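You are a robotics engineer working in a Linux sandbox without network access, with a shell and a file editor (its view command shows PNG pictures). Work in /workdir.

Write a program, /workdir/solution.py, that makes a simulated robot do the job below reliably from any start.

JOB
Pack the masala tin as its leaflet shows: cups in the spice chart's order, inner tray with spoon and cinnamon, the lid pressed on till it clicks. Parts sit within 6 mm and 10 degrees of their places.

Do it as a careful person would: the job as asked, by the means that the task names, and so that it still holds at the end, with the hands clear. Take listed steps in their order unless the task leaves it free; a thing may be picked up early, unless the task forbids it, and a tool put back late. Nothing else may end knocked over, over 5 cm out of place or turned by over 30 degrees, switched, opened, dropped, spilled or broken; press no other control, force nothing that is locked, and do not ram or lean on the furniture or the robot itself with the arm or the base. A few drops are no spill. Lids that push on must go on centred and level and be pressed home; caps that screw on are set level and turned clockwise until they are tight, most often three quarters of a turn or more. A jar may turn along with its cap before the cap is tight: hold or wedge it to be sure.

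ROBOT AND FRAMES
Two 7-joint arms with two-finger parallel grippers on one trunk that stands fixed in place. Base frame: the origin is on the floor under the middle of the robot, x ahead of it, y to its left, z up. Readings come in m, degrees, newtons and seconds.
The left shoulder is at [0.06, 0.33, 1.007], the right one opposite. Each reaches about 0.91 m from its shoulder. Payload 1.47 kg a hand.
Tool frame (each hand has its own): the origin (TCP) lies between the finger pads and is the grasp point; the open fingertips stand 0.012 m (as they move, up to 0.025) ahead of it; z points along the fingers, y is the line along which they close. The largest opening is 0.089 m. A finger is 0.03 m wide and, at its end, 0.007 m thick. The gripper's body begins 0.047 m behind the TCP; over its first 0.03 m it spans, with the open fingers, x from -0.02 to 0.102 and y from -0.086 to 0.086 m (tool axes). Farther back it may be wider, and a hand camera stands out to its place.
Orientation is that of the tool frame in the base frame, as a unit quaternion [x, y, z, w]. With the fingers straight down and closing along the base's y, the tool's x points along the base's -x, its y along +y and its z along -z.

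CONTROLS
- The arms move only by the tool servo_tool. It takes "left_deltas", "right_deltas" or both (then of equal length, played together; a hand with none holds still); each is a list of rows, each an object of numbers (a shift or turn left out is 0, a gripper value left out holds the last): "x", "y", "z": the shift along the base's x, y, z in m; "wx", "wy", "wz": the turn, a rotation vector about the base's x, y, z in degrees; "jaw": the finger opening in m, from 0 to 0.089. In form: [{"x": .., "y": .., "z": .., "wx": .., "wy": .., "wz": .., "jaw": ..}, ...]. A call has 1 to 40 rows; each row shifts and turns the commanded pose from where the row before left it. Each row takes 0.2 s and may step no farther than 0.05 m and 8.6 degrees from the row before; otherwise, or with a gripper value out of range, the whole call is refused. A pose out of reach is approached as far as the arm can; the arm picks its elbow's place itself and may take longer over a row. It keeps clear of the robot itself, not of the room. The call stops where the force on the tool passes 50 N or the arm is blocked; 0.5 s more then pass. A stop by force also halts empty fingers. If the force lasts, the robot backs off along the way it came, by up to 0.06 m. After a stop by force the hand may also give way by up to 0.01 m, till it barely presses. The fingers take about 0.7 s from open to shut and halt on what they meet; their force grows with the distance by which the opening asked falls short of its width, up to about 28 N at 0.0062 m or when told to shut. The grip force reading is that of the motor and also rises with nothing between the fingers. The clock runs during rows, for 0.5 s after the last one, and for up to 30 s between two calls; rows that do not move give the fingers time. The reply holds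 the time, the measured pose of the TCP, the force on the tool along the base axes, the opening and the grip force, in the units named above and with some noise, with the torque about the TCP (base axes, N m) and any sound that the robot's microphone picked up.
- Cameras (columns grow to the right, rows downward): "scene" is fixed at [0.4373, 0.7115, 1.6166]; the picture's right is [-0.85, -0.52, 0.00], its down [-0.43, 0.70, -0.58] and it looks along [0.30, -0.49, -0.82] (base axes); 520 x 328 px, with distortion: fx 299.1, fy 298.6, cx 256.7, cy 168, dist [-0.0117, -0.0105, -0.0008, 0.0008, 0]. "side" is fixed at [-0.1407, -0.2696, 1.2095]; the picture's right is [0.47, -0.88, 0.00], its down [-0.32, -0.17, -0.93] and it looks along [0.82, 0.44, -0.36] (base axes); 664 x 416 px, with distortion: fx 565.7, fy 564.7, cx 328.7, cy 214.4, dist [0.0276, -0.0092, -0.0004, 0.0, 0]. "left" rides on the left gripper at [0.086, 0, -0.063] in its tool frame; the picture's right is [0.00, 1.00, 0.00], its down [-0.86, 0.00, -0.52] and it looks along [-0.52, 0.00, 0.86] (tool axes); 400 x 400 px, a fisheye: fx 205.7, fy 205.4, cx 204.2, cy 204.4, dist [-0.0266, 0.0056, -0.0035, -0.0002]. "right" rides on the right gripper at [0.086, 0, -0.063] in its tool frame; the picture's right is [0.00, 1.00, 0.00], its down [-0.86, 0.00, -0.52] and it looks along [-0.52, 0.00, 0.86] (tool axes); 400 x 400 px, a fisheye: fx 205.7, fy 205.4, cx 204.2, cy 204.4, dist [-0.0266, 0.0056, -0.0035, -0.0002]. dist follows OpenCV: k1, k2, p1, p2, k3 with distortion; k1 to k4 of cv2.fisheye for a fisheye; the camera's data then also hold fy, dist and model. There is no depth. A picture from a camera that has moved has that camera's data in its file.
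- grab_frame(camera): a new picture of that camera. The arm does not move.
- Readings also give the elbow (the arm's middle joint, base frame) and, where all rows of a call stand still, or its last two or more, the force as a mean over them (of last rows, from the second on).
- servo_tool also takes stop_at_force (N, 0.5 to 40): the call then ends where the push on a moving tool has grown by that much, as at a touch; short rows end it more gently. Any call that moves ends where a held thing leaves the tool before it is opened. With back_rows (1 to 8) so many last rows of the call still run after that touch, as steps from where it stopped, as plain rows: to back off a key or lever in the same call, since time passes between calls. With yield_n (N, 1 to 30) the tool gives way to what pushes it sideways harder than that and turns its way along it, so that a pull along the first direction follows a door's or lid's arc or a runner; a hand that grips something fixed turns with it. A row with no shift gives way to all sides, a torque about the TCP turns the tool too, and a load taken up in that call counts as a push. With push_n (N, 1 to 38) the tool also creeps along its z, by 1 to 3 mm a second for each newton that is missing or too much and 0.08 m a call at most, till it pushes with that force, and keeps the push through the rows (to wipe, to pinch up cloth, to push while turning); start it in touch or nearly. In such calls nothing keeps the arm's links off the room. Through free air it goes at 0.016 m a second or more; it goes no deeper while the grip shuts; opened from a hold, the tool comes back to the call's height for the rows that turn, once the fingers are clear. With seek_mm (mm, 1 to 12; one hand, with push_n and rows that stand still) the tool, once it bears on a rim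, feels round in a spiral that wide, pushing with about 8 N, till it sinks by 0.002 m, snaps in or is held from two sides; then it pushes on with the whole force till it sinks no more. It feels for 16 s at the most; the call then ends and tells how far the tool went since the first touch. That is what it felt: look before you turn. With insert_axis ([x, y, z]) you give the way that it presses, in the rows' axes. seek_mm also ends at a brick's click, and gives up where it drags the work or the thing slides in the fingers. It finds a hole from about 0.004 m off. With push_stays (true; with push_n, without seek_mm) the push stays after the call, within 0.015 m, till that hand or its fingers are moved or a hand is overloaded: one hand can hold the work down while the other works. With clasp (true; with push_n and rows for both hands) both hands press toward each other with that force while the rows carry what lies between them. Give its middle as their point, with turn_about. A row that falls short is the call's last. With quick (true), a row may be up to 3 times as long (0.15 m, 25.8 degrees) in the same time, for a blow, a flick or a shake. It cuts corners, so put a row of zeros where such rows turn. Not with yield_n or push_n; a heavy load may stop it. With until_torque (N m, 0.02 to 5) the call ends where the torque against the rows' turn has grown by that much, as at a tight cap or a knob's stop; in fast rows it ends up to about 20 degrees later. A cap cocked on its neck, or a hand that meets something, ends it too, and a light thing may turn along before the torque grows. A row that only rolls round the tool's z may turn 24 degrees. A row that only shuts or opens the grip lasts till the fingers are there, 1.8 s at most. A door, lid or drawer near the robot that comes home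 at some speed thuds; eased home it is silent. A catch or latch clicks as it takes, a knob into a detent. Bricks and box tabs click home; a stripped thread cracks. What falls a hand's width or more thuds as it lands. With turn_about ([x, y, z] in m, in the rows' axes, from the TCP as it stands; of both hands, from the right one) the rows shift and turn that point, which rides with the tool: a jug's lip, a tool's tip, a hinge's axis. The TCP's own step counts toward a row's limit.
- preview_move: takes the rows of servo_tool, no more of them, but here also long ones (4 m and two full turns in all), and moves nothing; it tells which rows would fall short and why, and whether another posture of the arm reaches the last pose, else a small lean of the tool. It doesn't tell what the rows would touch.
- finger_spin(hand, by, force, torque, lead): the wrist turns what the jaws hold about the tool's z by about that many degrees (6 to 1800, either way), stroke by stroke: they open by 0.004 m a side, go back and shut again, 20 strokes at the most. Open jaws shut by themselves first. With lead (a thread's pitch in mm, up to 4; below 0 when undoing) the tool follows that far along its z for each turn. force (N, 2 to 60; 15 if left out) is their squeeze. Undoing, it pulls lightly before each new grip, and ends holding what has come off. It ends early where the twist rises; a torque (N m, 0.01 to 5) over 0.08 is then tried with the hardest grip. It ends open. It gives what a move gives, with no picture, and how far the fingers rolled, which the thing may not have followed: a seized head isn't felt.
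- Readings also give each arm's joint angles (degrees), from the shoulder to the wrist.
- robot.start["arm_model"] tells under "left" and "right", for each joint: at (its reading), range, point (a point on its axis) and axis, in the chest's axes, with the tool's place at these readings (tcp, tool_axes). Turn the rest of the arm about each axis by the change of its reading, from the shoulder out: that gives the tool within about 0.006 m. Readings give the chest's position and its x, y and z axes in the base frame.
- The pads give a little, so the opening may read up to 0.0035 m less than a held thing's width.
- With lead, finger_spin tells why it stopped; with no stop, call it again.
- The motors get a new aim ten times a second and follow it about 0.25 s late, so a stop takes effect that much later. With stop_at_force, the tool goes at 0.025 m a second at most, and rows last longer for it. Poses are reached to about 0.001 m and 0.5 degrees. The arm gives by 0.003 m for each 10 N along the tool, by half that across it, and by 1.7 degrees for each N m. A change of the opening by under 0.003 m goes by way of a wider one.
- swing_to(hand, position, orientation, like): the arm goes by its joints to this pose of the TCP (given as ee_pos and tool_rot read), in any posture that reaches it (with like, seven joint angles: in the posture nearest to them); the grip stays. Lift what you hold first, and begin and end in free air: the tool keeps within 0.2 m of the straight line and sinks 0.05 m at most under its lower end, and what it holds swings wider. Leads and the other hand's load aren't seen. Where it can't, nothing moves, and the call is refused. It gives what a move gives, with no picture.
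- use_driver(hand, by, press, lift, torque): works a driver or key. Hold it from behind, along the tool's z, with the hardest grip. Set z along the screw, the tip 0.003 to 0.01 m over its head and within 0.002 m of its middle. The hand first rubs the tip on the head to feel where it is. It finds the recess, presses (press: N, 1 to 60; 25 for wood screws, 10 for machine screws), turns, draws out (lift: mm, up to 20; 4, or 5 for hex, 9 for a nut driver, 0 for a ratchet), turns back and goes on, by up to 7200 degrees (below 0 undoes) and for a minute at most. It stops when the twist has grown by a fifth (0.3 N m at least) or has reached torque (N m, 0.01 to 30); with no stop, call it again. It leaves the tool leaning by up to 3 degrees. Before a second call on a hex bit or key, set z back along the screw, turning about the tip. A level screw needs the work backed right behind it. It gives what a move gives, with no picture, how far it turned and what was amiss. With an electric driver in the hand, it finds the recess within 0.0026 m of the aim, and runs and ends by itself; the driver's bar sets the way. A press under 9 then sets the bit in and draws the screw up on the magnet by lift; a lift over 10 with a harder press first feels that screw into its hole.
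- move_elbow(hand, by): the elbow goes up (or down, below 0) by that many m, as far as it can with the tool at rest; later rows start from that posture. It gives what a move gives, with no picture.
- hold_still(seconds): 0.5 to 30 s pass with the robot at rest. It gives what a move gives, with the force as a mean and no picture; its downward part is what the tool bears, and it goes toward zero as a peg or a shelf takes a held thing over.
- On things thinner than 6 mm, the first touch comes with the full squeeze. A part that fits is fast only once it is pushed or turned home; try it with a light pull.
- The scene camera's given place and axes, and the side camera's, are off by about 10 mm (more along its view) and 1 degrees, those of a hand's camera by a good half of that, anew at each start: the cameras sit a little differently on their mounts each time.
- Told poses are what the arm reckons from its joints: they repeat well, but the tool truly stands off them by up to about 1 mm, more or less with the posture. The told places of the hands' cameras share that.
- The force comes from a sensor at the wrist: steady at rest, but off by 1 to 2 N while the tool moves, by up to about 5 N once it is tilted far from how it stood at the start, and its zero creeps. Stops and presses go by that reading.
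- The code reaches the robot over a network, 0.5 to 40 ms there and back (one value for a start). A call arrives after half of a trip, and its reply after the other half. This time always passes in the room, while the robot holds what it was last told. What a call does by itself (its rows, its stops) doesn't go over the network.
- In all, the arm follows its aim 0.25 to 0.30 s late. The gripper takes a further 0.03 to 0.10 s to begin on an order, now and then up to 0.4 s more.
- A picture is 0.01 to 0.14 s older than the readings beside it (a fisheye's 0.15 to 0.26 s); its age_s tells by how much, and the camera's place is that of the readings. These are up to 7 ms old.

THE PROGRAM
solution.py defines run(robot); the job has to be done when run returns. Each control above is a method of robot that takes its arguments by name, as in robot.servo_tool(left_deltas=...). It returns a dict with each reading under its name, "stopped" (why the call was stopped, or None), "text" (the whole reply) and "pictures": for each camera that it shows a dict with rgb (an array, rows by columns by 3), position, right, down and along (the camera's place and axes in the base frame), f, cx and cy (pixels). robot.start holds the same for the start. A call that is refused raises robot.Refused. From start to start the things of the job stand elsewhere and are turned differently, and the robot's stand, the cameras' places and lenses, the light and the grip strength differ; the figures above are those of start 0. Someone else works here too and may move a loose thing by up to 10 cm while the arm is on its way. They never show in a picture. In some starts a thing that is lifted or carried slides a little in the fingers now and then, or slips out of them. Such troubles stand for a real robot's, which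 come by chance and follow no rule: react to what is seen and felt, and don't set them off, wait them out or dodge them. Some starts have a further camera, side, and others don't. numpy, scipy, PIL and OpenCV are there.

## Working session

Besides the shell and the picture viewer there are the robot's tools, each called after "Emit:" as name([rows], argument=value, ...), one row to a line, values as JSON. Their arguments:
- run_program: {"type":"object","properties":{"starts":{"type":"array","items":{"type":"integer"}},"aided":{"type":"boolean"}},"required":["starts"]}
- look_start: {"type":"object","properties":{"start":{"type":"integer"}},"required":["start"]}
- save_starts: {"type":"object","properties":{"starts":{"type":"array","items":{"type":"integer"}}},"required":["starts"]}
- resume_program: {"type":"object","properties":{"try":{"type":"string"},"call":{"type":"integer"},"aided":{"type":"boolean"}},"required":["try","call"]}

Start 0 reads:
t: 0.0
left_ee_pos: [0.3995, 0.2336, 1.0646]
left_tool_rot: [0.0, 1.0, 0.001, -0.002]
left_force: [0.0, 0.0, 0.0]
left_wrist_torque: [0.0, 0.0, 0.0]
left_finger_gap: 0.0889
left_gripper_force: 0.0
left_joint angles: [33.1, -25.2, -13.7, 124.5, -6.0, 80.4, -158.3]
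left_elbow: [0.001, 0.384, 1.294]
right_ee_pos: [0.4309, -0.1698, 0.9984]
right_tool_rot: [0.0, 1.0, -0.001, 0.0]
right_force: [0.0, 0.0, 0.0]
right_wrist_torque: [0.0, 0.0, 0.0]
right_finger_gap: 0.0889
right_gripper_force: 0.0
right_joint angles: [69.9, -18.7, -41.5, 125.6, -13.3, 69.2, -145.3]
right_elbow: [0.073, -0.395, 1.2968]
chest position: [0.0001, 0.0001, 1.0071]
chest axes: [[1.0, -0.0004, 0.0], [0.0004, 1.0, 0.0], [0.0, 0.0, 1.0]]
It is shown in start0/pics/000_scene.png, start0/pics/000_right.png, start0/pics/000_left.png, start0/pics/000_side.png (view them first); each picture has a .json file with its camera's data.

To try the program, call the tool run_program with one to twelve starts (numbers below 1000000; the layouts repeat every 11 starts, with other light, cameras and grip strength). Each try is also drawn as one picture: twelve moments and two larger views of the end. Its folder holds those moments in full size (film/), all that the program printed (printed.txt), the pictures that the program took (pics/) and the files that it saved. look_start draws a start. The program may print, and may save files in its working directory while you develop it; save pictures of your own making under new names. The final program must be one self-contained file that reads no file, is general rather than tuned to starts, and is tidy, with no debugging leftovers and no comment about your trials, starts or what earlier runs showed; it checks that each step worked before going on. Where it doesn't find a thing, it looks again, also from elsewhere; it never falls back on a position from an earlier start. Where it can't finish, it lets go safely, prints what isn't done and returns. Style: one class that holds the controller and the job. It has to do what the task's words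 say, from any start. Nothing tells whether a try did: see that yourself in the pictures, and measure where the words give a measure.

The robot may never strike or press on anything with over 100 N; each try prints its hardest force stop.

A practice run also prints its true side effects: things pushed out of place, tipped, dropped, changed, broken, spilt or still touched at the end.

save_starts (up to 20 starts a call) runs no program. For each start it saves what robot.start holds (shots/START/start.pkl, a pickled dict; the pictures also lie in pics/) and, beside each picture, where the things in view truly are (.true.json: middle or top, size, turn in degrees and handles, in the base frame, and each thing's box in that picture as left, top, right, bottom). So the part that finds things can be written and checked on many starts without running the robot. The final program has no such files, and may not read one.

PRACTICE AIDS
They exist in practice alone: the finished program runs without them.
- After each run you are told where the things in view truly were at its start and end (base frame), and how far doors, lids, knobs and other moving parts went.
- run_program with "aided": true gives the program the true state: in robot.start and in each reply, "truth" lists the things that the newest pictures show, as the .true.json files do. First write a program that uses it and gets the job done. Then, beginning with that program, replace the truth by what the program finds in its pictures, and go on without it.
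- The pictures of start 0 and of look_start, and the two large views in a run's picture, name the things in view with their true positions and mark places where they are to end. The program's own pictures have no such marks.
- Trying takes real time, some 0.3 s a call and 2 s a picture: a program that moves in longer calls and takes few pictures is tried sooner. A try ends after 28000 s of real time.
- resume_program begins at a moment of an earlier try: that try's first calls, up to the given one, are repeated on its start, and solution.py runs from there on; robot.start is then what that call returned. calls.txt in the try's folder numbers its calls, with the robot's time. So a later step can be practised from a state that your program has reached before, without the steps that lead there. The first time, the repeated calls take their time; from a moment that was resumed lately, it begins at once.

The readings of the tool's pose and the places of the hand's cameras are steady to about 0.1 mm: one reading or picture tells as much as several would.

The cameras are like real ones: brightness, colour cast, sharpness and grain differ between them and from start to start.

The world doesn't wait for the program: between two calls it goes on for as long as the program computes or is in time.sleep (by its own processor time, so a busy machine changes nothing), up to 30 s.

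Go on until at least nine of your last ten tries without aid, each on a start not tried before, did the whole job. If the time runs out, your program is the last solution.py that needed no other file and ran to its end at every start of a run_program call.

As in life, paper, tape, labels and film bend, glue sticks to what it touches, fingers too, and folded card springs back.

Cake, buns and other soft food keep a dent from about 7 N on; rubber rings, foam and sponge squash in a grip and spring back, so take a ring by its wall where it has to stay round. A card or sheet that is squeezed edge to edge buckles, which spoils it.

```bash
cd /workdir; ls -laR . | head -50; cat start0/pics/*.json | head -150; nproc; free -g; python3 -c "import cv2, scipy, numpy; print(cv2.__version__, scipy.__version__, numpy.__version__)"; pip list 2>/dev/null
```

```text
.:
total 16
drwxr-xr-x  4 agent agent 4096 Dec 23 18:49 .
drwxr-xr-x 22 root  root  4096 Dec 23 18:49 ..
drwxr-xr-x  2 agent agent 4096 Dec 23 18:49 pics
drwxr-xr-x  3 agent agent 4096 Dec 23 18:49 start0

./pics:
total 8
drwxr-xr-x 2 agent agent 4096 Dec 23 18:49 .
drwxr-xr-x 4 agent agent 4096 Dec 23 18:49 ..

./start0:
total 12
drwxr-xr-x 3 agent agent 4096 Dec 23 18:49 .
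drwxr-xr-x 4 agent agent 4096 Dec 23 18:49 ..
drwxr-xr-x 2 agent agent 4096 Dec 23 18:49 pics

./start0/pics:
total 1080
drwxr-xr-x 2 agent agent   4096 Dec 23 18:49 .
drwxr-xr-x 3 agent agent   4096 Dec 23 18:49 ..
-rw-r--r-- 1 agent agent    273 Jan  1  1970 000_left.json
-rw-r--r-- 1 agent agent 239383 Jan  1  1970 000_left.png
-rw-r--r-- 1 agent agent    272 Jan  1  1970 000_right.json
-rw-r--r-- 1 agent agent 216198 Jan  1  1970 000_right.png
-rw-r--r-- 1 agent agent    279 Jan  1  1970 000_scene.json
-rw-r--r-- 1 agent agent 233360 Jan  1  1970 000_scene.png
-rw-r--r-- 1 agent agent    273 Jan  1  1970 000_side.json
-rw-r--r-- 1 agent agent 385922 Jan  1  1970 000_side.png
{"position": [0.3137, 0.234, 1.1284], "right": [-0.0006, 1.0, 0.0018], "down": [0.8574, -0.0004, 0.5147], "along": [0.5147, 0.0019, -0.8574], "f": 205.7, "cx": 204.2, "cy": 204.4, "fy": 205.4, "dist": [-0.0266, 0.0056, -0.0035, -0.0002], "model": "fisheye", "age_s": 0.187}{"position": [0.344, -0.1692, 1.0625], "right": [0.0001, 1.0, -0.0024], "down": [0.856, 0.0011, 0.5169], "along": [0.5169, -0.0021, -0.856], "f": 205.7, "cx": 204.2, "cy": 204.4, "fy": 205.4, "dist": [-0.0266, 0.0056, -0.0035, -0.0002], "model": "fisheye", "age_s": 0.171}{"position": [0.4373, 0.7115, 1.6166], "right": [-0.8526, -0.5226, 0.0], "down": [-0.4268, 0.6962, -0.5772], "along": [0.3016, -0.4921, -0.8166], "f": 299.1, "cx": 256.7, "cy": 168.0, "fy": 298.6, "dist": [-0.0117, -0.0105, -0.0008, 0.0008, 0], "model": "radial", "age_s": 0.032}{"position": [-0.1407, -0.2696, 1.2095], "right": [0.469, -0.8832, 0.0], "down": [-0.32, -0.1699, -0.9321], "along": [0.8232, 0.4371, -0.3623], "f": 565.7, "cx": 328.7, "cy": 214.4, "fy": 564.7, "dist": [0.0276, -0.0092, -0.0004, 0.0, 0], "model": "radial", "age_s": 0.024}2
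               total        used        free      shared  buff/cache   available
Mem:               3           0           3           0           0           3
Swap:              0           0           0
4.12.0 1.16.1 2.3.5
```

View /workdir/start0/pics/000_scene.png

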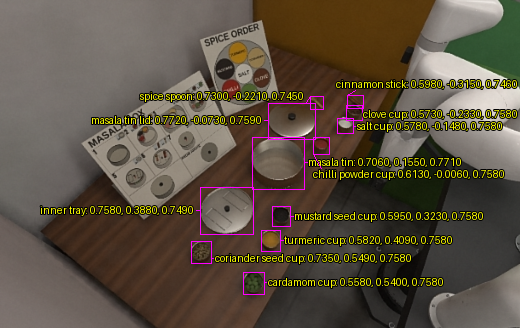

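View /workdir/start0/pics/000_right.png

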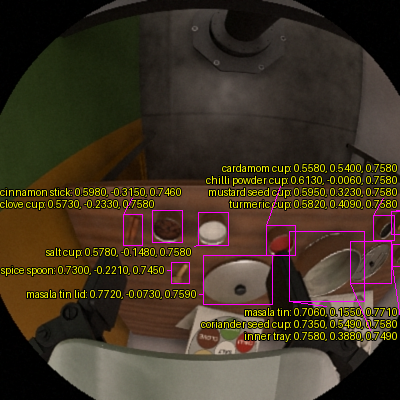

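View /workdir/start0/pics/000_left.png

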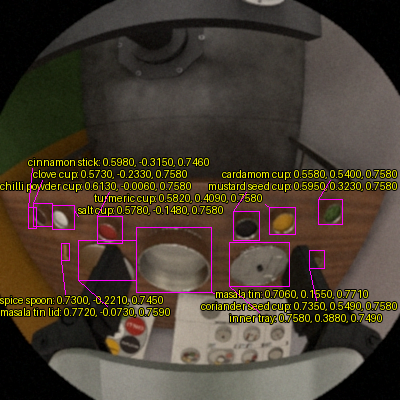

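View /workdir/start0/pics/000_side.png

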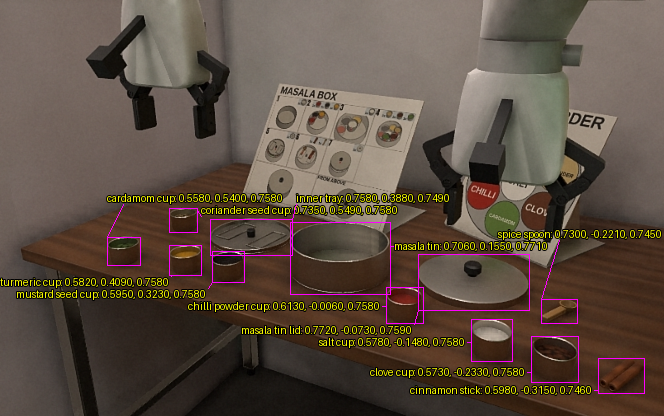

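Emit:
save_starts(starts=[0,1,2,3,4,5,6,7,8,9,10,11,12,13,14,15,16,17,18,19])

```text
shots/0: start.pkl, pics/000_scene.true.json, pics/000_right.true.json, pics/000_left.true.json, pics/000_side.true.json
shots/1: start.pkl, pics/000_scene.true.json, pics/000_right.true.json, pics/000_left.true.json, pics/000_side.true.json
shots/2: start.pkl, pics/000_scene.true.json, pics/000_right.true.json, pics/000_left.true.json, pics/000_side.true.json
shots/3: start.pkl, pics/000_scene.true.json, pics/000_right.true.json, pics/000_left.true.json, pics/000_side.true.json
shots/4: start.pkl, pics/000_scene.true.json, pics/000_right.true.json, pics/000_left.true.json, pics/000_side.true.json
shots/5: start.pkl, pics/000_scene.true.json, pics/000_right.true.json, pics/000_left.true.json, pics/000_side.true.json
shots/6: start.pkl, pics/000_scene.true.json, pics/000_right.true.json, pics/000_left.true.json, pics/000_side.true.json
shots/7: start.pkl, pics/000_scene.true.json, pics/000_right.true.json, pics/000_left.true.json, pics/000_side.true.json
shots/8: start.pkl, pics/000_scene.true.json, pics/000_right.true.json, pics/000_left.true.json, pics/000_side.true.json
shots/9: start.pkl, pics/000_scene.true.json, pics/000_right.true.json, pics/000_left.true.json, pics/000_side.true.json
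shots/10: start.pkl, pics/000_scene.true.json, pics/000_right.true.json, pics/000_left.true.json, pics/000_side.true.json
shots/11: start.pkl, pics/000_scene.true.json, pics/000_right.true.json, pics/000_left.true.json, pics/000_side.true.json
shots/12: start.pkl, pics/000_scene.true.json, pics/000_right.true.json, pics/000_left.true.json, pics/000_side.true.json
shots/13: start.pkl, pics/000_scene.true.json, pics/000_right.true.json, pics/000_left.true.json, pics/000_side.true.json
shots/14: start.pkl, pics/000_scene.true.json, pics/000_right.true.json, pics/000_left.true.json, pics/000_side.true.json
shots/15: start.pkl, pics/000_scene.true.json, pics/000_right.true.json, pics/000_left.true.json, pics/000_side.true.json
shots/16: start.pkl, pics/000_scene.true.json, pics/000_right.true.json, pics/000_left.true.json, pics/000_side.true.json
shots/17: start.pkl, pics/000_scene.true.json, pics/000_right.true.json, pics/000_left.true.json
shots/18: start.pkl, pics/000_scene.true.json, pics/000_right.true.json, pics/000_left.true.json, pics/000_side.true.json
shots/19: start.pkl, pics/000_scene.true.json, pics/000_right.true.json, pics/000_left.true.json, pics/000_side.true.json
```

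```bash
cd /workdir; ls -R shots/0; python3 -c "
import json,pickle
print(json.dumps(json.load(open('shots/0/pics/000_scene.true.json')),indent=0)[:200])
d=json.load(open('shots/0/pics/000_scene.true.json'))
for t in (d if isinstance(d,list) else d.items()): print(t)
s=pickle.load(open('shots/0/start.pkl','rb'))
for k,v in s.items():
    if k=='pictures':
        for c,p in v.items(): print(c,{a:(b if a!='rgb' else b.shape) for a,b in p.items()})
    else: print(k,v)
"
```

```text
shots/0:
pics
start.pkl

shots/0/pics:
000_left.json
000_left.png
000_left.true.json
000_right.json
000_right.png
000_right.true.json
000_scene.json
000_scene.png
000_scene.true.json
000_side.json
000_side.png
000_side.true.json
{
"time_s": 0.0,
"things": [
{
"name": "masala tin",
"centre": [
0.706,
0.155,
0.771
],
"size": [
0.18,
0.18,
0.062
],
"yaw": -97.0,
"tilt": 0,
"foot_top_z": [
0.74,
0.802
],
"box": [
252,
137,
304,
1
('time_s', 0.0)
('things', [{'name': 'masala tin', 'centre': [0.706, 0.155, 0.771], 'size': [0.18, 0.18, 0.062], 'yaw': -97.0, 'tilt': 0, 'foot_top_z': [0.74, 0.802], 'box': [252, 137, 304, 189]}, {'name': 'salt cup', 'centre': [0.578, -0.148, 0.758], 'size': [0.056, 0.054, 0.036], 'yaw': -80.0, 'tilt': 0, 'foot_top_z': [0.74, 0.776], 'box': [337, 118, 353, 133]}, {'name': 'turmeric cup', 'centre': [0.582, 0.409, 0.758], 'size': [0.056, 0.054, 0.036], 'yaw': -75.0, 'tilt': 0, 'foot_top_z': [0.74, 0.776], 'box': [261, 230, 280, 251]}, {'name': 'mustard seed cup', 'centre': [0.595, 0.323, 0.758], 'size': [0.056, 0.054, 0.036], 'yaw': -72.0, 'tilt': 0, 'foot_top_z': [0.74, 0.776], 'box': [272, 206, 290, 226]}, {'name': 'chilli powder cup', 'centre': [0.613, -0.006, 0.758], 'size': [0.056, 0.054, 0.036], 'yaw': -87.0, 'tilt': 0, 'foot_top_z': [0.74, 0.776], 'box': [313, 137,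 329, 154]}, {'name': 'cardamom cup', 'centre': [0.558, 0.54, 0.758], 'size': [0.056, 0.054, 0.036], 'yaw': -63.0, 'tilt': 0, 'foot_top_z': [0.74, 0.776], 'box': [243, 272, 264, 294]}, {'name': 'clove cup', 'centre': [0.573, -0.233, 0.758], 'size': [0.056, 0.054, 0.036], 'yaw': -73.0, 'tilt': 0, 'foot_top_z': [0.74, 0.776], 'box': [346, 105, 362, 120]}, {'name': 'coriander seed cup', 'centre': [0.735, 0.549, 0.758], 'size': [0.056, 0.054, 0.036], 'yaw': -84.0, 'tilt': 0, 'foot_top_z': [0.74, 0.776], 'box': [191, 241, 211, 263]}, {'name': 'inner tray', 'centre': [0.758, 0.388, 0.749], 'size': [0.17, 0.17, 0.019], 'yaw': -97.0, 'tilt': 0, 'foot_top_z': [0.74, 0.759], 'box': [200, 187, 253, 234]}, {'name': 'spice spoon', 'centre': [0.73, -0.221, 0.745], 'size': [0.026, 0.076, 0.011], 'yaw': -116.0, 'tilt': 0, 'foot_top_z': [0.74, 0.751], 'box': [310, 96, 323, 109]}, {'name': 'cinnamon stick', 'centre': [0.598, -0.315, 0.746], 'size': [0.023, 0.074, 0.012], 'yaw': -114.0, 'tilt': 0, 'foot_top_z': [0.74, 0.752], 'box': [347, 95, 363, 108]}, {'name': 'masala tin lid', 'centre': [0.772, -0.073, 0.759], 'size': [0.187, 0.187, 0.038], 'yaw': -91.0, 'tilt': 0, 'foot_top_z': [0.74, 0.778], 'box': [268, 103, 315, 139]}])
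stopped None
text t: 0.0
left_ee_pos: [0.3995, 0.2336, 1.0646]
left_tool_rot: [0.0, 1.0, 0.001, -0.002]
left_force: [0.0, 0.0, 0.0]
left_wrist_torque: [0.0, 0.0, 0.0]
left_finger_gap: 0.0889
left_gripper_force: 0.0
left_joint angles: [33.1, -25.2, -13.7, 124.5, -6.0, 80.4, -158.3]
left_elbow: [0.001, 0.384, 1.294]
right_ee_pos: [0.4309, -0.1698, 0.9984]
right_tool_rot: [0.0, 1.0, -0.001, 0.0]
right_force: [0.0, 0.0, 0.0]
right_wrist_torque: [0.0, 0.0, 0.0]
right_finger_gap: 0.0889
right_gripper_force: 0.0
right_joint angles: [69.9, -18.7, -41.5, 125.6, -13.3, 69.2, -145.3]
right_elbow: [0.073, -0.395, 1.2968]
chest position: [0.0001, 0.0001, 1.0071]
chest axes: [[1.0, -0.0004, 0.0], [0.0004, 1.0, 0.0], [0.0, 0.0, 1.0]]
t 0.0
left_ee_pos [0.3995, 0.2336, 1.0646]
left_tool_rot [0.0, 1.0, 0.001, -0.002]
left_force [0.0, 0.0, 0.0]
left_wrist_torque [0.0, 0.0, 0.0]
left_finger_gap 0.0889
left_gripper_force 0.0
left_joint angles [33.1, -25.2, -13.7, 124.5, -6.0, 80.4, -158.3]
left_elbow [0.001, 0.384, 1.294]
right_ee_pos [0.4309, -0.1698, 0.9984]
right_tool_rot [0.0, 1.0, -0.001, 0.0]
right_force [0.0, 0.0, 0.0]
right_wrist_torque [0.0, 0.0, 0.0]
right_finger_gap 0.0889
right_gripper_force 0.0
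right_joint angles [69.9, -18.7, -41.5, 125.6, -13.3, 69.2, -145.3]
right_elbow [0.073, -0.395, 1.2968]
chest position [0.0001, 0.0001, 1.0071]
chest axes [[1.0, -0.0004, 0.0], [0.0004, 1.0, 0.0], [0.0, 0.0, 1.0]]
scene {'position': array([0.4373, 0.7115, 1.6166]), 'right': array([-0.8526, -0.5226,  0.    ]), 'down': array([-0.4268,  0.6962, -0.5772]), 'along': array([ 0.3016, -0.4921, -0.8166]), 'f': 299.1, 'cx': 256.7, 'cy': 168.0, 'fy': 298.6, 'dist': array([-0.0117, -0.0105, -0.0008,  0.0008,  0.    ]), 'model': 'radial', 'age_s': 0.032, 'rgb': (328, 520, 3)}
right {'position': array([ 0.344 , -0.1692,  1.0625]), 'right': array([ 1.0e-04,  1.0e+00, -2.4e-03]), 'down': array([0.856 , 0.0011, 0.5169]), 'along': array([ 0.5169, -0.0021, -0.856 ]), 'f': 205.7, 'cx': 204.2, 'cy': 204.4, 'fy': 205.4, 'dist': array([-0.0266,  0.0056, -0.0035, -0.0002]), 'model': 'fisheye', 'age_s': 0.171, 'rgb': (400, 400, 3)}
left {'position': array([0.3137, 0.234 , 1.1284]), 'right': array([-6.0e-04,  1.0e+00,  1.8e-03]), 'down': array([ 8.574e-01, -4.000e-04,  5.147e-01]), 'along': array([ 0.5147,  0.0019, -0.8574]), 'f': 205.7, 'cx': 204.2, 'cy': 204.4, 'fy': 205.4, 'dist': array([-0.0266,  0.0056, -0.0035, -0.0002]), 'model': 'fisheye', 'age_s': 0.187, 'rgb': (400, 400, 3)}
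side {'position': array([-0.1407, -0.2696,  1.2095]), 'right': array([ 0.469 , -0.8832,  0.    ]), 'down': array([-0.32  , -0.1699, -0.9321]), 'along': array([ 0.8232,  0.4371, -0.3623]), 'f': 565.7, 'cx': 328.7, 'cy': 214.4, 'fy': 564.7, 'dist': array([ 0.0276, -0.0092, -0.0004,  0.    ,  0.    ]), 'model': 'radial', 'age_s': 0.024, 'rgb': (416, 664, 3)}
arm_model {'left': {'at': [33.14, -25.24, -13.74, 124.45, -5.95, 80.4, -158.26], 'range': [[-175.0, 175.0], [-116.0, 118.0], [-175.0, 175.0], [-3.0, 181.0], [-175.0, 175.0], [-95.0, 178.0], [-175.0, 175.0]], 'point': [[0.06, 0.33, 0.0], [0.06, 0.33, 0.0], [-0.0446, 0.3983, 0.265], [0.0008, 0.3835, 0.2868], [0.3296, 0.2614, 0.3044], [0.3296, 0.2614, 0.3044], [0.3999, 0.2335, 0.2072]], 'axis': [[0.0, 0.0, -1.0], [0.5468, 0.8373, 0.0], [0.357, -0.2331, -0.9046], [0.3513, 0.9308, -0.1012], [-0.9157, 0.3641, 0.1702], [0.3696, 0.9292, 0.001], [0.0029, -0.0022, 1.0]], 'slides': [False, False, False, False, False, False, False], 'tcp': [0.3995, 0.2338, 0.0574], 'tool_axes': [[-1.0, -0.0008, 0.0029], [-0.0008, 1.0, 0.0022], [-0.0029, 0.0022, -1.0]]}, 'right': {'at': [69.87, -18.71, -41.48, 125.64, -13.25, 69.18, -145.29], 'range': [[-175.0, 175.0], [-116.0, 118.0], [-175.0, 175.0], [-3.0, 181.0], [-175.0, 175.0], [-95.0, 178.0], [-175.0, 175.0]], 'point': [[0.06, -0.33, 0.0], [0.06, -0.33, 0.0], [0.0277, -0.4182, 0.2775], [0.0731, -0.3952, 0.2901], [0.3684, -0.2123, 0.2385], [0.3684, -0.2123, 0.2385], [0.4309, -0.1692, 0.1414]], 'axis': [[0.0, 0.0, 1.0], [-0.9389, 0.3441, 0.0], [-0.1104, -0.3011, 0.9472], [-0.4875, 0.8469, 0.2125], [0.7682, 0.5317, -0.3567], [-0.5696, 0.8219, -0.0018], [-0.0002, -0.0023, -1.0]], 'slides': [False, False, False, False, False, False, False], 'tcp': [0.4308, -0.1696, -0.0084], 'tool_axes': [[-1.0, -0.0003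, 0.0002], [-0.0003, 1.0, -0.0023], [-0.0002, -0.0023, -1.0]]}}
```

```bash
cd /workdir; mkdir -p v; cat > mont.py <<'E'
import pickle,cv2,numpy as np,sys
def load(i): return pickle.load(open(f'shots/{i}/start.pkl','rb'))
for cam,sz in (('scene',(520,328)),('side',(664,416))):
  for part,r in enumerate((range(0,6),range(6,12),range(12,18))):
    ims=[]
    for i in r:
        s=load(i)
        im=s['pictures'][cam]['rgb'].copy() if cam in s['pictures'] else np.zeros((sz[1],sz[0],3),np.uint8)
        print(i,cam,im.shape, s['pictures'].get(cam,{}).get('position'), s['pictures'].get(cam,{}).get('f'))
        im=cv2.resize(im,(780,490),interpolation=cv2.INTER_CUBIC)
        cv2.putText(im,str(i),(5,25),0,0.8,(255,255,0),2)
        ims.append(im)
    m=np.vstack([np.hstack(ims[k:k+2]) for k in range(0,6,2)])
    cv2.imwrite(f'v/{cam}{part}.png',m[:,:,::-1])
E
python3 mont.py; python3 -c "
import json
for i in range(20):
    T={}
    import glob
    for f in glob.glob(f'shots/{i}/pics/*.true.json'):
        for t in json.load(open(f))['things']: T[t['name']]=t
    print('---',i)
    for n,t in T.items(): print('  ',n,t['centre'],t['size'],t['yaw'],t['foot_top_z'],{k:v for k,v in t.items() if k not in ('name','centre','size','yaw','foot_top_z','box','tilt')})
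" | head -170
```

```text
0 scene (328, 520, 3) [0.4373 0.7115 1.6166] 299.1
1 scene (328, 520, 3) [0.3439 0.7063 1.5844] 337.1
2 scene (328, 520, 3) [0.2616 0.7347 1.5608] 367.4
3 scene (328, 520, 3) [1.0435 0.6448 1.567 ] 281.0
4 scene (328, 520, 3) [0.4848 0.6569 1.6845] 308.9
5 scene (328, 520, 3) [0.3047 0.8051 1.5168] 330.6
6 scene (328, 520, 3) [0.3456 0.7902 1.5355] 324.0
7 scene (328, 520, 3) [0.4108 0.7633 1.6362] 348.6
8 scene (328, 520, 3) [0.4168 0.1362 1.8398] 404.0
9 scene (328, 520, 3) [-0.015   0.0188  1.4937] 237.0
10 scene (328, 520, 3) [0.4592 0.7133 1.6431] 315.6
11 scene (328, 520, 3) [-0.0156  0.0152  1.4919] 250.1
12 scene (328, 520, 3) [0.9845 0.6144 1.6386] 291.9
13 scene (328, 520, 3) [0.3686 0.6398 1.6833] 329.0
14 scene (328, 520, 3) [0.249  0.7555 1.4845] 345.9
15 scene (328, 520, 3) [0.2758 0.7884 1.4821] 350.9
16 scene (328, 520, 3) [0.3424 0.633  1.684 ] 331.4
17 scene (328, 520, 3) [0.4598 0.1852 1.8471] 314.1
0 side (416, 664, 3) [-0.1407 -0.2696  1.2095] 565.7
1 side (416, 664, 3) [0.3083 0.0491 1.7918] 430.4
2 side (416, 664, 3) [0.4131 0.1741 1.8467] 535.6
3 side (416, 664, 3) [0.0566 0.7773 1.2444] 535.6
4 side (416, 664, 3) [ 0.3592 -0.0995  1.787 ] 454.8
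5 side (416, 664, 3) [0.3335 0.2091 2.193 ] 565.7
6 side (416, 664, 3) [0.3904 0.2676 1.8223] 479.6
7 side (416, 664, 3) [ 0.3911 -0.0629  1.8148] 498.9
8 side (416, 664, 3) [0.919  0.1215 2.1712] 565.7
9 side (416, 664, 3) [0.8115 0.2191 1.8633] 334.4
10 side (416, 664, 3) [0.4496 0.132  1.8525] 510.0
11 side (416, 664, 3) [0.4959 0.0963 1.8475] 429.1
12 side (416, 664, 3) [0.3469 0.1782 2.171 ] 565.7
13 side (416, 664, 3) [0.1898 0.2144 2.1437] 565.7
14 side (416, 664, 3) [0.6191 0.243  1.8525] 374.7
15 side (416, 664, 3) [0.3345 0.3813 2.1489] 555.3
16 side (416, 664, 3) [ 0.4193 -0.0055  1.8457] 484.9
17 side (416, 664, 3) None None
--- 0
   masala tin [0.706, 0.155, 0.771] [0.18, 0.18, 0.062] -97.0 [0.74, 0.802] {}
   salt cup [0.578, -0.148, 0.758] [0.056, 0.054, 0.036] -80.0 [0.74, 0.776] {}
   turmeric cup [0.582, 0.409, 0.758] [0.056, 0.054, 0.036] -75.0 [0.74, 0.776] {}
   mustard seed cup [0.595, 0.323, 0.758] [0.056, 0.054, 0.036] -72.0 [0.74, 0.776] {}
   chilli powder cup [0.613, -0.006, 0.758] [0.056, 0.054, 0.036] -87.0 [0.74, 0.776] {}
   cardamom cup [0.558, 0.54, 0.758] [0.056, 0.054, 0.036] -63.0 [0.74, 0.776] {}
   clove cup [0.573, -0.233, 0.758] [0.056, 0.054, 0.036] -73.0 [0.74, 0.776] {}
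   coriander seed cup [0.735, 0.549, 0.758] [0.056, 0.054, 0.036] -84.0 [0.74, 0.776] {}
   inner tray [0.758, 0.388, 0.749] [0.17, 0.17, 0.019] -97.0 [0.74, 0.759] {}
   spice spoon [0.73, -0.221, 0.745] [0.026, 0.076, 0.011] -116.0 [0.74, 0.751] {}
   cinnamon stick [0.598, -0.315, 0.746] [0.023, 0.074, 0.012] -114.0 [0.74, 0.752] {}
   masala tin lid [0.772, -0.073, 0.759] [0.187, 0.187, 0.038] -91.0 [0.74, 0.778] {}
--- 1
   masala tin [0.702, 0.151, 0.771] [0.18, 0.18, 0.062] -83.0 [0.74, 0.802] {}
   salt cup [0.583, -0.11, 0.758] [0.056, 0.054, 0.036] -105.0 [0.74, 0.776] {}
   turmeric cup [0.611, 0.403, 0.758] [0.056, 0.054, 0.036] -102.0 [0.74, 0.776] {}
   mustard seed cup [0.561, 0.317, 0.758] [0.056, 0.054, 0.036] -100.0 [0.74, 0.776] {}
   chilli powder cup [0.601, -0.008, 0.758] [0.056, 0.054, 0.036] -105.0 [0.74, 0.776] {}
   cardamom cup [0.602, 0.515, 0.758] [0.056, 0.054, 0.036] -78.0 [0.74, 0.776] {}
   clove cup [0.564, -0.241, 0.758] [0.056, 0.054, 0.036] -98.0 [0.74, 0.776] {}
   coriander seed cup [0.758, 0.531, 0.758] [0.056, 0.054, 0.036] -107.0 [0.74, 0.776] {}
   inner tray [0.789, 0.376, 0.749] [0.17, 0.17, 0.019] -79.0 [0.74, 0.759] {}
   spice spoon [0.73, -0.234, 0.745] [0.026, 0.076, 0.011] -103.0 [0.74, 0.751] {}
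   cinnamon stick [0.75, -0.306, 0.746] [0.023, 0.074, 0.012] -105.0 [0.74, 0.752] {}
   masala tin lid [0.777, -0.083, 0.759] [0.187, 0.187, 0.038] -94.0 [0.74, 0.778] {}
--- 2
   masala tin [0.754, 0.168, 0.771] [0.18, 0.18, 0.062] -89.0 [0.74, 0.802] {}
   salt cup [0.65, -0.11, 0.758] [0.056, 0.054, 0.036] -111.0 [0.74, 0.776] {}
   turmeric cup [0.581, 0.428, 0.758] [0.056, 0.054, 0.036] -73.0 [0.74, 0.776] {}
   mustard seed cup [0.55, 0.339, 0.758] [0.056, 0.054, 0.036] -79.0 [0.74, 0.776] {}
   chilli powder cup [0.598, 0.06, 0.758] [0.056, 0.054, 0.036] -59.0 [0.74, 0.776] {}
   cardamom cup [0.602, 0.552, 0.758] [0.056, 0.054, 0.036] -114.0 [0.74, 0.776] {}
   clove cup [0.565, -0.202, 0.758] [0.056, 0.054, 0.036] -98.0 [0.74, 0.776] {}
   coriander seed cup [0.693, 0.519, 0.758] [0.056, 0.054, 0.036] -80.0 [0.74, 0.776] {}
   inner tray [0.743, 0.362, 0.749] [0.17, 0.17, 0.019] -90.0 [0.74, 0.759] {}
   spice spoon [0.655, -0.221, 0.745] [0.026, 0.076, 0.011] -120.0 [0.74, 0.751] {}
   cinnamon stick [0.629, -0.303, 0.746] [0.023, 0.074, 0.012] -83.0 [0.74, 0.752] {}
   masala tin lid [0.802, -0.074, 0.759] [0.187, 0.187, 0.038] -86.0 [0.74, 0.778] {}
--- 3
   masala tin [0.747, 0.14, 0.771] [0.18, 0.18, 0.062] -101.0 [0.74, 0.802] {}
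   salt cup [0.585, -0.143, 0.758] [0.056, 0.054, 0.036] -104.0 [0.74, 0.776] {}
   turmeric cup [0.595, 0.422, 0.758] [0.056, 0.054, 0.036] -109.0 [0.74, 0.776] {}
   mustard seed cup [0.579, 0.222, 0.758] [0.056, 0.054, 0.036] -99.0 [0.74, 0.776] {}
   chilli powder cup [0.614, -0.034, 0.758] [0.056, 0.054, 0.036] -91.0 [0.74, 0.776] {}
   cardamom cup [0.576, 0.519, 0.758] [0.056, 0.054, 0.036] -90.0 [0.74, 0.776] {}
   clove cup [0.614, -0.267, 0.758] [0.056, 0.054, 0.036] -58.0 [0.74, 0.776] {}
   coriander seed cup [0.813, 0.497, 0.758] [0.056, 0.054, 0.036] -103.0 [0.74, 0.776] {}
   inner tray [0.768, 0.353, 0.749] [0.17, 0.17, 0.019] -93.0 [0.74, 0.759] {}
   spice spoon [0.747, -0.223, 0.745] [0.026, 0.076, 0.011] -82.0 [0.74, 0.751] {}
   cinnamon stick [0.723, -0.324, 0.746] [0.023, 0.074, 0.012] -84.0 [0.74, 0.752] {}
   masala tin lid [0.785, -0.088, 0.759] [0.187, 0.187, 0.038] -90.0 [0.74, 0.778] {}
--- 4
   masala tin [0.688, 0.145, 0.771] [0.18, 0.18, 0.062] -77.0 [0.74, 0.802] {}
   salt cup [0.594, -0.14, 0.758] [0.056, 0.054, 0.036] -69.0 [0.74, 0.776] {}
   turmeric cup [0.577, 0.39, 0.758] [0.056, 0.054, 0.036] -91.0 [0.74, 0.776] {}
   mustard seed cup [0.562, 0.307, 0.758] [0.056, 0.054, 0.036] -90.0 [0.74, 0.776] {}
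   chilli powder cup [0.574, -0.035, 0.758] [0.056, 0.054, 0.036] -77.0 [0.74, 0.776] {}
   cardamom cup [0.558, 0.501, 0.758] [0.056, 0.054, 0.036] -112.0 [0.74, 0.776] {}
   clove cup [0.6, -0.269, 0.758] [0.056, 0.054, 0.036] -68.0 [0.74, 0.776] {}
   coriander seed cup [0.655, 0.562, 0.758] [0.056, 0.054, 0.036] -111.0 [0.74, 0.776] {}
   inner tray [0.755, 0.377, 0.749] [0.17, 0.17, 0.019] -91.0 [0.74, 0.759] {}
   spice spoon [0.73, -0.23, 0.745] [0.026, 0.076, 0.011] -92.0 [0.74, 0.751] {}
   cinnamon stick [0.757, -0.316, 0.746] [0.023, 0.074, 0.012] -101.0 [0.74, 0.752] {}
   masala tin lid [0.761, -0.091, 0.759] [0.187, 0.187, 0.038] -88.0 [0.74, 0.778] {}
--- 5
   masala tin [0.728, 0.147, 0.771] [0.18, 0.18, 0.062] -81.0 [0.74, 0.802] {}
   salt cup [0.563, -0.144, 0.758] [0.056, 0.054, 0.036] -102.0 [0.74, 0.776] {}
   turmeric cup [0.597, 0.422, 0.758] [0.056, 0.054, 0.036] -90.0 [0.74, 0.776] {}
   mustard seed cup [0.567, 0.228, 0.758] [0.056, 0.054, 0.036] -88.0 [0.74, 0.776] {}
   chilli powder cup [0.593, -0.065, 0.758] [0.056, 0.054, 0.036] -89.0 [0.74, 0.776] {}
   cardamom cup [0.59, 0.556, 0.758] [0.056, 0.054, 0.036] -65.0 [0.74, 0.776] {}
   clove cup [0.577, -0.232, 0.758] [0.056, 0.054, 0.036] -89.0 [0.74, 0.776] {}
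   coriander seed cup [0.766, 0.575, 0.758] [0.056, 0.054, 0.036] -75.0 [0.74, 0.776] {}
   inner tray [0.771, 0.376, 0.749] [0.17, 0.17, 0.019] -79.0 [0.74, 0.759] {}
   spice spoon [0.741, -0.218, 0.745] [0.026, 0.076, 0.011] -93.0 [0.74, 0.751] {}
   cinnamon stick [0.688, -0.329, 0.746] [0.023, 0.074, 0.012] -86.0 [0.74, 0.752] {}
   masala tin lid [0.747, -0.075, 0.759] [0.187, 0.187, 0.038] -83.0 [0.74, 0.778] {}
--- 6
   masala tin [0.69, 0.134, 0.771] [0.18, 0.18, 0.062] -73.0 [0.74, 0.802] {}
   salt cup [0.594, -0.125, 0.758] [0.056, 0.054, 0.036] -105.0 [0.74, 0.776] {}
   turmeric cup [0.633, 0.415, 0.758] [0.056, 0.054, 0.036] -100.0 [0.74, 0.776] {}
   mustard seed cup [0.555, 0.303, 0.758] [0.056, 0.054, 0.036] -79.0 [0.74, 0.776] {}
   chilli powder cup [0.573, -0.04, 0.758] [0.056, 0.054, 0.036] -81.0 [0.74, 0.776] {}
   cardamom cup [0.586, 0.555, 0.758] [0.056, 0.054, 0.036] -64.0 [0.74, 0.776] {}
   clove cup [0.581, -0.249, 0.758] [0.056, 0.054, 0.036] -61.0 [0.74, 0.776] {}
   coriander seed cup [0.691, 0.578, 0.758] [0.056, 0.054, 0.036] -65.0 [0.74, 0.776] {}
   inner tray [0.774, 0.376, 0.749] [0.17, 0.17, 0.019] -95.0 [0.74, 0.759] {}
   spice spoon [0.727, -0.233, 0.745] [0.026, 0.076, 0.011] -102.0 [0.74, 0.751] {}
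   cinnamon stick [0.703, -0.325, 0.746] [0.023, 0.074, 0.012] -89.0 [0.74, 0.752] {}
   masala tin lid [0.775, -0.09, 0.759] [0.187, 0.187, 0.038] -90.0 [0.74, 0.778] {}
--- 7
   masala tin [0.748, 0.141, 0.771] [0.18, 0.18, 0.062] -82.0 [0.74, 0.802] {}
   salt cup [0.548, -0.15, 0.758] [0.056, 0.054, 0.036] -83.0 [0.74, 0.776] {}
   turmeric cup [0.563, 0.407, 0.758] [0.056, 0.054, 0.036] -107.0 [0.74, 0.776] {}
   mustard seed cup [0.592, 0.297, 0.758] [0.056, 0.054, 0.036] -64.0 [0.74, 0.776] {}
   chilli powder cup [0.571, 0.069, 0.758] [0.056, 0.054, 0.036] -86.0 [0.74, 0.776] {}
   cardamom cup [0.569, 0.513, 0.758] [0.056, 0.054, 0.036] -104.0 [0.74, 0.776] {}
   clove cup [0.637, -0.138, 0.758] [0.056, 0.054, 0.036] -73.0 [0.74, 0.776] {}
   coriander seed cup [0.707, 0.58, 0.758] [0.056, 0.054, 0.036] -124.0 [0.74, 0.776] {}
   inner tray [0.782, 0.35, 0.749] [0.17, 0.17, 0.019] -88.0 [0.74, 0.759] {}
   spice spoon [0.639, -0.234, 0.745] [0.026, 0.076, 0.011] -96.0 [0.74, 0.751] {}
   cinnamon stick [0.771, -0.228, 0.746] [0.023, 0.074, 0.012] -100.0 [0.74, 0.752] {}
   masala tin lid [0.795, -0.093, 0.759] [0.187, 0.187, 0.038] -88.0 [0.74, 0.778] {}
--- 8
   masala tin [0.697, 0.125, 0.771] [0.18, 0.18, 0.062] -96.0 [0.74, 0.802] {}
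   salt cup [0.551, -0.108, 0.758] [0.056, 0.054, 0.036] -96.0 [0.74, 0.776] {}
   turmeric cup [0.558, 0.412, 0.758] [0.056, 0.054, 0.036] -105.0 [0.74, 0.776] {}
   mustard seed cup [0.598, 0.275, 0.758] [0.056, 0.054, 0.036] -60.0 [0.74, 0.776] {}
   chilli powder cup [0.596, -0.022, 0.758] [0.056, 0.054, 0.036] -87.0 [0.74, 0.776] {}
   cardamom cup [0.585, 0.52, 0.758] [0.056, 0.054, 0.036] -89.0 [0.74, 0.776] {}
   clove cup [0.561, -0.188, 0.758] [0.056, 0.054, 0.036] -80.0 [0.74, 0.776] {}
   coriander seed cup [0.705, 0.552, 0.758] [0.056, 0.054, 0.036] -66.0 [0.74, 0.776] {}
   inner tray [0.78, 0.333, 0.749] [0.17, 0.17, 0.019] -91.0 [0.74, 0.759] {}
   spice spoon [0.831, -0.236, 0.745] [0.026, 0.076, 0.011] -54.0 [0.74, 0.751] {}
   cinnamon stick [0.689, -0.297, 0.746] [0.023, 0.074, 0.012] -123.0 [0.74, 0.752] {}
   masala tin lid [0.74, -0.088, 0.759] [0.187, 0.187, 0.038] -93.0 [0.74, 0.778] {}
--- 9
   masala tin [0.732, 0.152, 0.771] [0.18, 0.18, 0.062] -80.0 [0.74, 0.802] {}
   salt cup [0.592, -0.129, 0.758] [0.056, 0.054, 0.036] -96.0 [0.74, 0.776] {}
   turmeric cup [0.588, 0.424, 0.758] [0.056, 0.054, 0.036] -111.0 [0.74, 0.776] {}
   mustard seed cup [0.578, 0.282, 0.758] [0.056, 0.054, 0.036] -96.0 [0.74, 0.776] {}
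   chilli powder cup [0.573, -0.011, 0.758] [0.056, 0.054, 0.036] -74.0 [0.74, 0.776] {}
   cardamom cup [0.579, 0.548, 0.758] [0.056, 0.054, 0.036] -123.0 [0.74, 0.776] {}
   clove cup [0.621, -0.241, 0.758] [0.056, 0.054, 0.036] -94.0 [0.74, 0.776] {}
   coriander seed cup [0.685, 0.52, 0.758] [0.056, 0.054, 0.036] -72.0 [0.74, 0.776] {}
   inner tray [0.733, 0.359, 0.749] [0.17, 0.17, 0.019] -90.0 [0.74, 0.759] {}
   spice spoon [0.752, -0.228, 0.745] [0.026, 0.076, 0.011] -79.0 [0.74, 0.751] {}
   cinnamon stick [0.721, -0.296, 0.746] [0.023, 0.074, 0.012] -85.0 [0.74, 0.752] {}
   masala tin lid [0.783, -0.085, 0.759] [0.187, 0.187, 0.038] -96.0 [0.74, 0.778] {}
--- 10
   masala tin [0.735, 0.16, 0.771] [0.18, 0.18, 0.062] -104.0 [0.74, 0.802] {}
   salt cup [0.558, -0.11, 0.758] [0.056, 0.054, 0.036] -99.0 [0.74, 0.776] {}
   turmeric cup [0.591, 0.4, 0.758] [0.056, 0.054, 0.036] -102.0 [0.74, 0.776] {}
   mustard seed cup [0.57, 0.3, 0.758] [0.056, 0.054, 0.036] -84.0 [0.74, 0.776] {}
   chilli powder cup [0.566, 0.063, 0.758] [0.056, 0.054, 0.036] -93.0 [0.74, 0.776] {}
   cardamom cup [0.573, 0.515, 0.758] [0.056, 0.054, 0.036] -94.0 [0.74, 0.776] {}
   clove cup [0.548, -0.218, 0.758] [0.056, 0.054, 0.036] -87.0 [0.74, 0.776] {}
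   coriander seed cup [0.779, 0.538, 0.758] [0.056, 0.054, 0.036] -92.0 [0.74, 0.776] {}
   inner tray [0.754, 0.387, 0.749] [0.17, 0.17, 0.019] -81.0 [0.74, 0.759] {}
   spice spoon [0.725, -0.226, 0.745] [0.026, 0.076, 0.011] -60.0 [0.74, 0.751] {}
   cinnamon stick [0.576, -0.307, 0.746] [0.023, 0.074, 0.012] -90.0 [0.74, 0.752] {}
   masala tin lid [0.77, -0.076, 0.759] [0.187, 0.187, 0.038] -88.0 [0.74, 0.778] {}
--- 11
   masala tin [0.706, 0.155, 0.771] [0.18, 0.18, 0.062] -97.0 [0.74, 0.802] {}
   salt cup [0.578, -0.148, 0.758] [0.056, 0.054, 0.036] -80.0 [0.74, 0.776] {}
   turmeric cup [0.582, 0.409, 0.758] [0.056, 0.054, 0.036] -75.0 [0.74, 0.776] {}
   mustard seed cup [0.595, 0.323, 0.758] [0.056, 0.054, 0.036] -72.0 [0.74, 0.776] {}
   chilli powder cup [0.613, -0.006, 0.758] [0.056, 0.054, 0.036] -87.0 [0.74, 0.776] {}
   cardamom cup [0.558, 0.54, 0.758] [0.056, 0.054, 0.036] -63.0 [0.74, 0.776] {}
   clove cup [0.573, -0.233, 0.758] [0.056, 0.054, 0.036] -73.0 [0.74, 0.776] {}
   coriander seed cup [0.735, 0.549, 0.758] [0.056, 0.054, 0.036] -84.0 [0.74, 0.776] {}
   inner tray [0.758, 0.388, 0.749] [0.17, 0.17, 0.019] -97.0 [0.74, 0.759] {}
   spice spoon [0.73, -0.221, 0.745] [0.026, 0.076, 0.011] -116.0 [0.74, 0.751] {}
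   cinnamon stick [0.598, -0.315, 0.746] [0.023, 0.074, 0.012] -114.0 [0.74, 0.752] {}
   masala tin lid [0.772, -0.073, 0.759] [0.187, 0.187, 0.038] -91.0 [0.74, 0.778] {}
--- 12
   masala tin [0.702, 0.151, 0.771] [0.18, 0.18, 0.062] -83.0 [0.74, 0.802] {}
   salt cup [0.583, -0.11, 0.758] [0.056, 0.054, 0.036] -105.0 [0.74, 0.776] {}
   turmeric cup [0.611, 0.403, 0.758] [0.056, 0.054, 0.036] -102.0 [0.74, 0.776] {}
   mustard seed cup [0.561, 0.317, 0.758] [0.056, 0.054, 0.036] -100.0 [0.74, 0.776] {}
   chilli powder cup [0.601, -0.008, 0.758] [0.056, 0.054, 0.036] -105.0 [0.74, 0.776] {}
   cardamom cup [0.602, 0.515, 0.758] [0.056, 0.054, 0.036] -78.0 [0.74, 0.776] {}
   clove cup [0.564, -0.241, 0.758] [0.056, 0.054, 0.036] -98.0 [0.74, 0.776] {}
   coriander seed cup [0.758, 0.531, 0.758] [0.056, 0.054, 0.036] -107.0 [0.74, 0.776] {}
   inner tray [0.789, 0.376, 0.749] [0.17, 0.17, 0.019] -79.0 [0.74, 0.759] {}
   spice spoon [0.73, -0.234, 0.745] [0.026, 0.076, 0.011] -103.0 [0.74, 0.751] {}
   cinnamon stick [0.75, -0.306, 0.746] [0.023, 0.074, 0.012] -105.0 [0.74, 0.752] {}
   masala tin lid [0.777, -0.083, 0.759] [0.187, 0.187, 0.038] -94.0 [0.74, 0.778] {}
--- 13Exception ignored on flushing sys.stdout:
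BrokenPipeError: [Errno 32] Broken pipe
```

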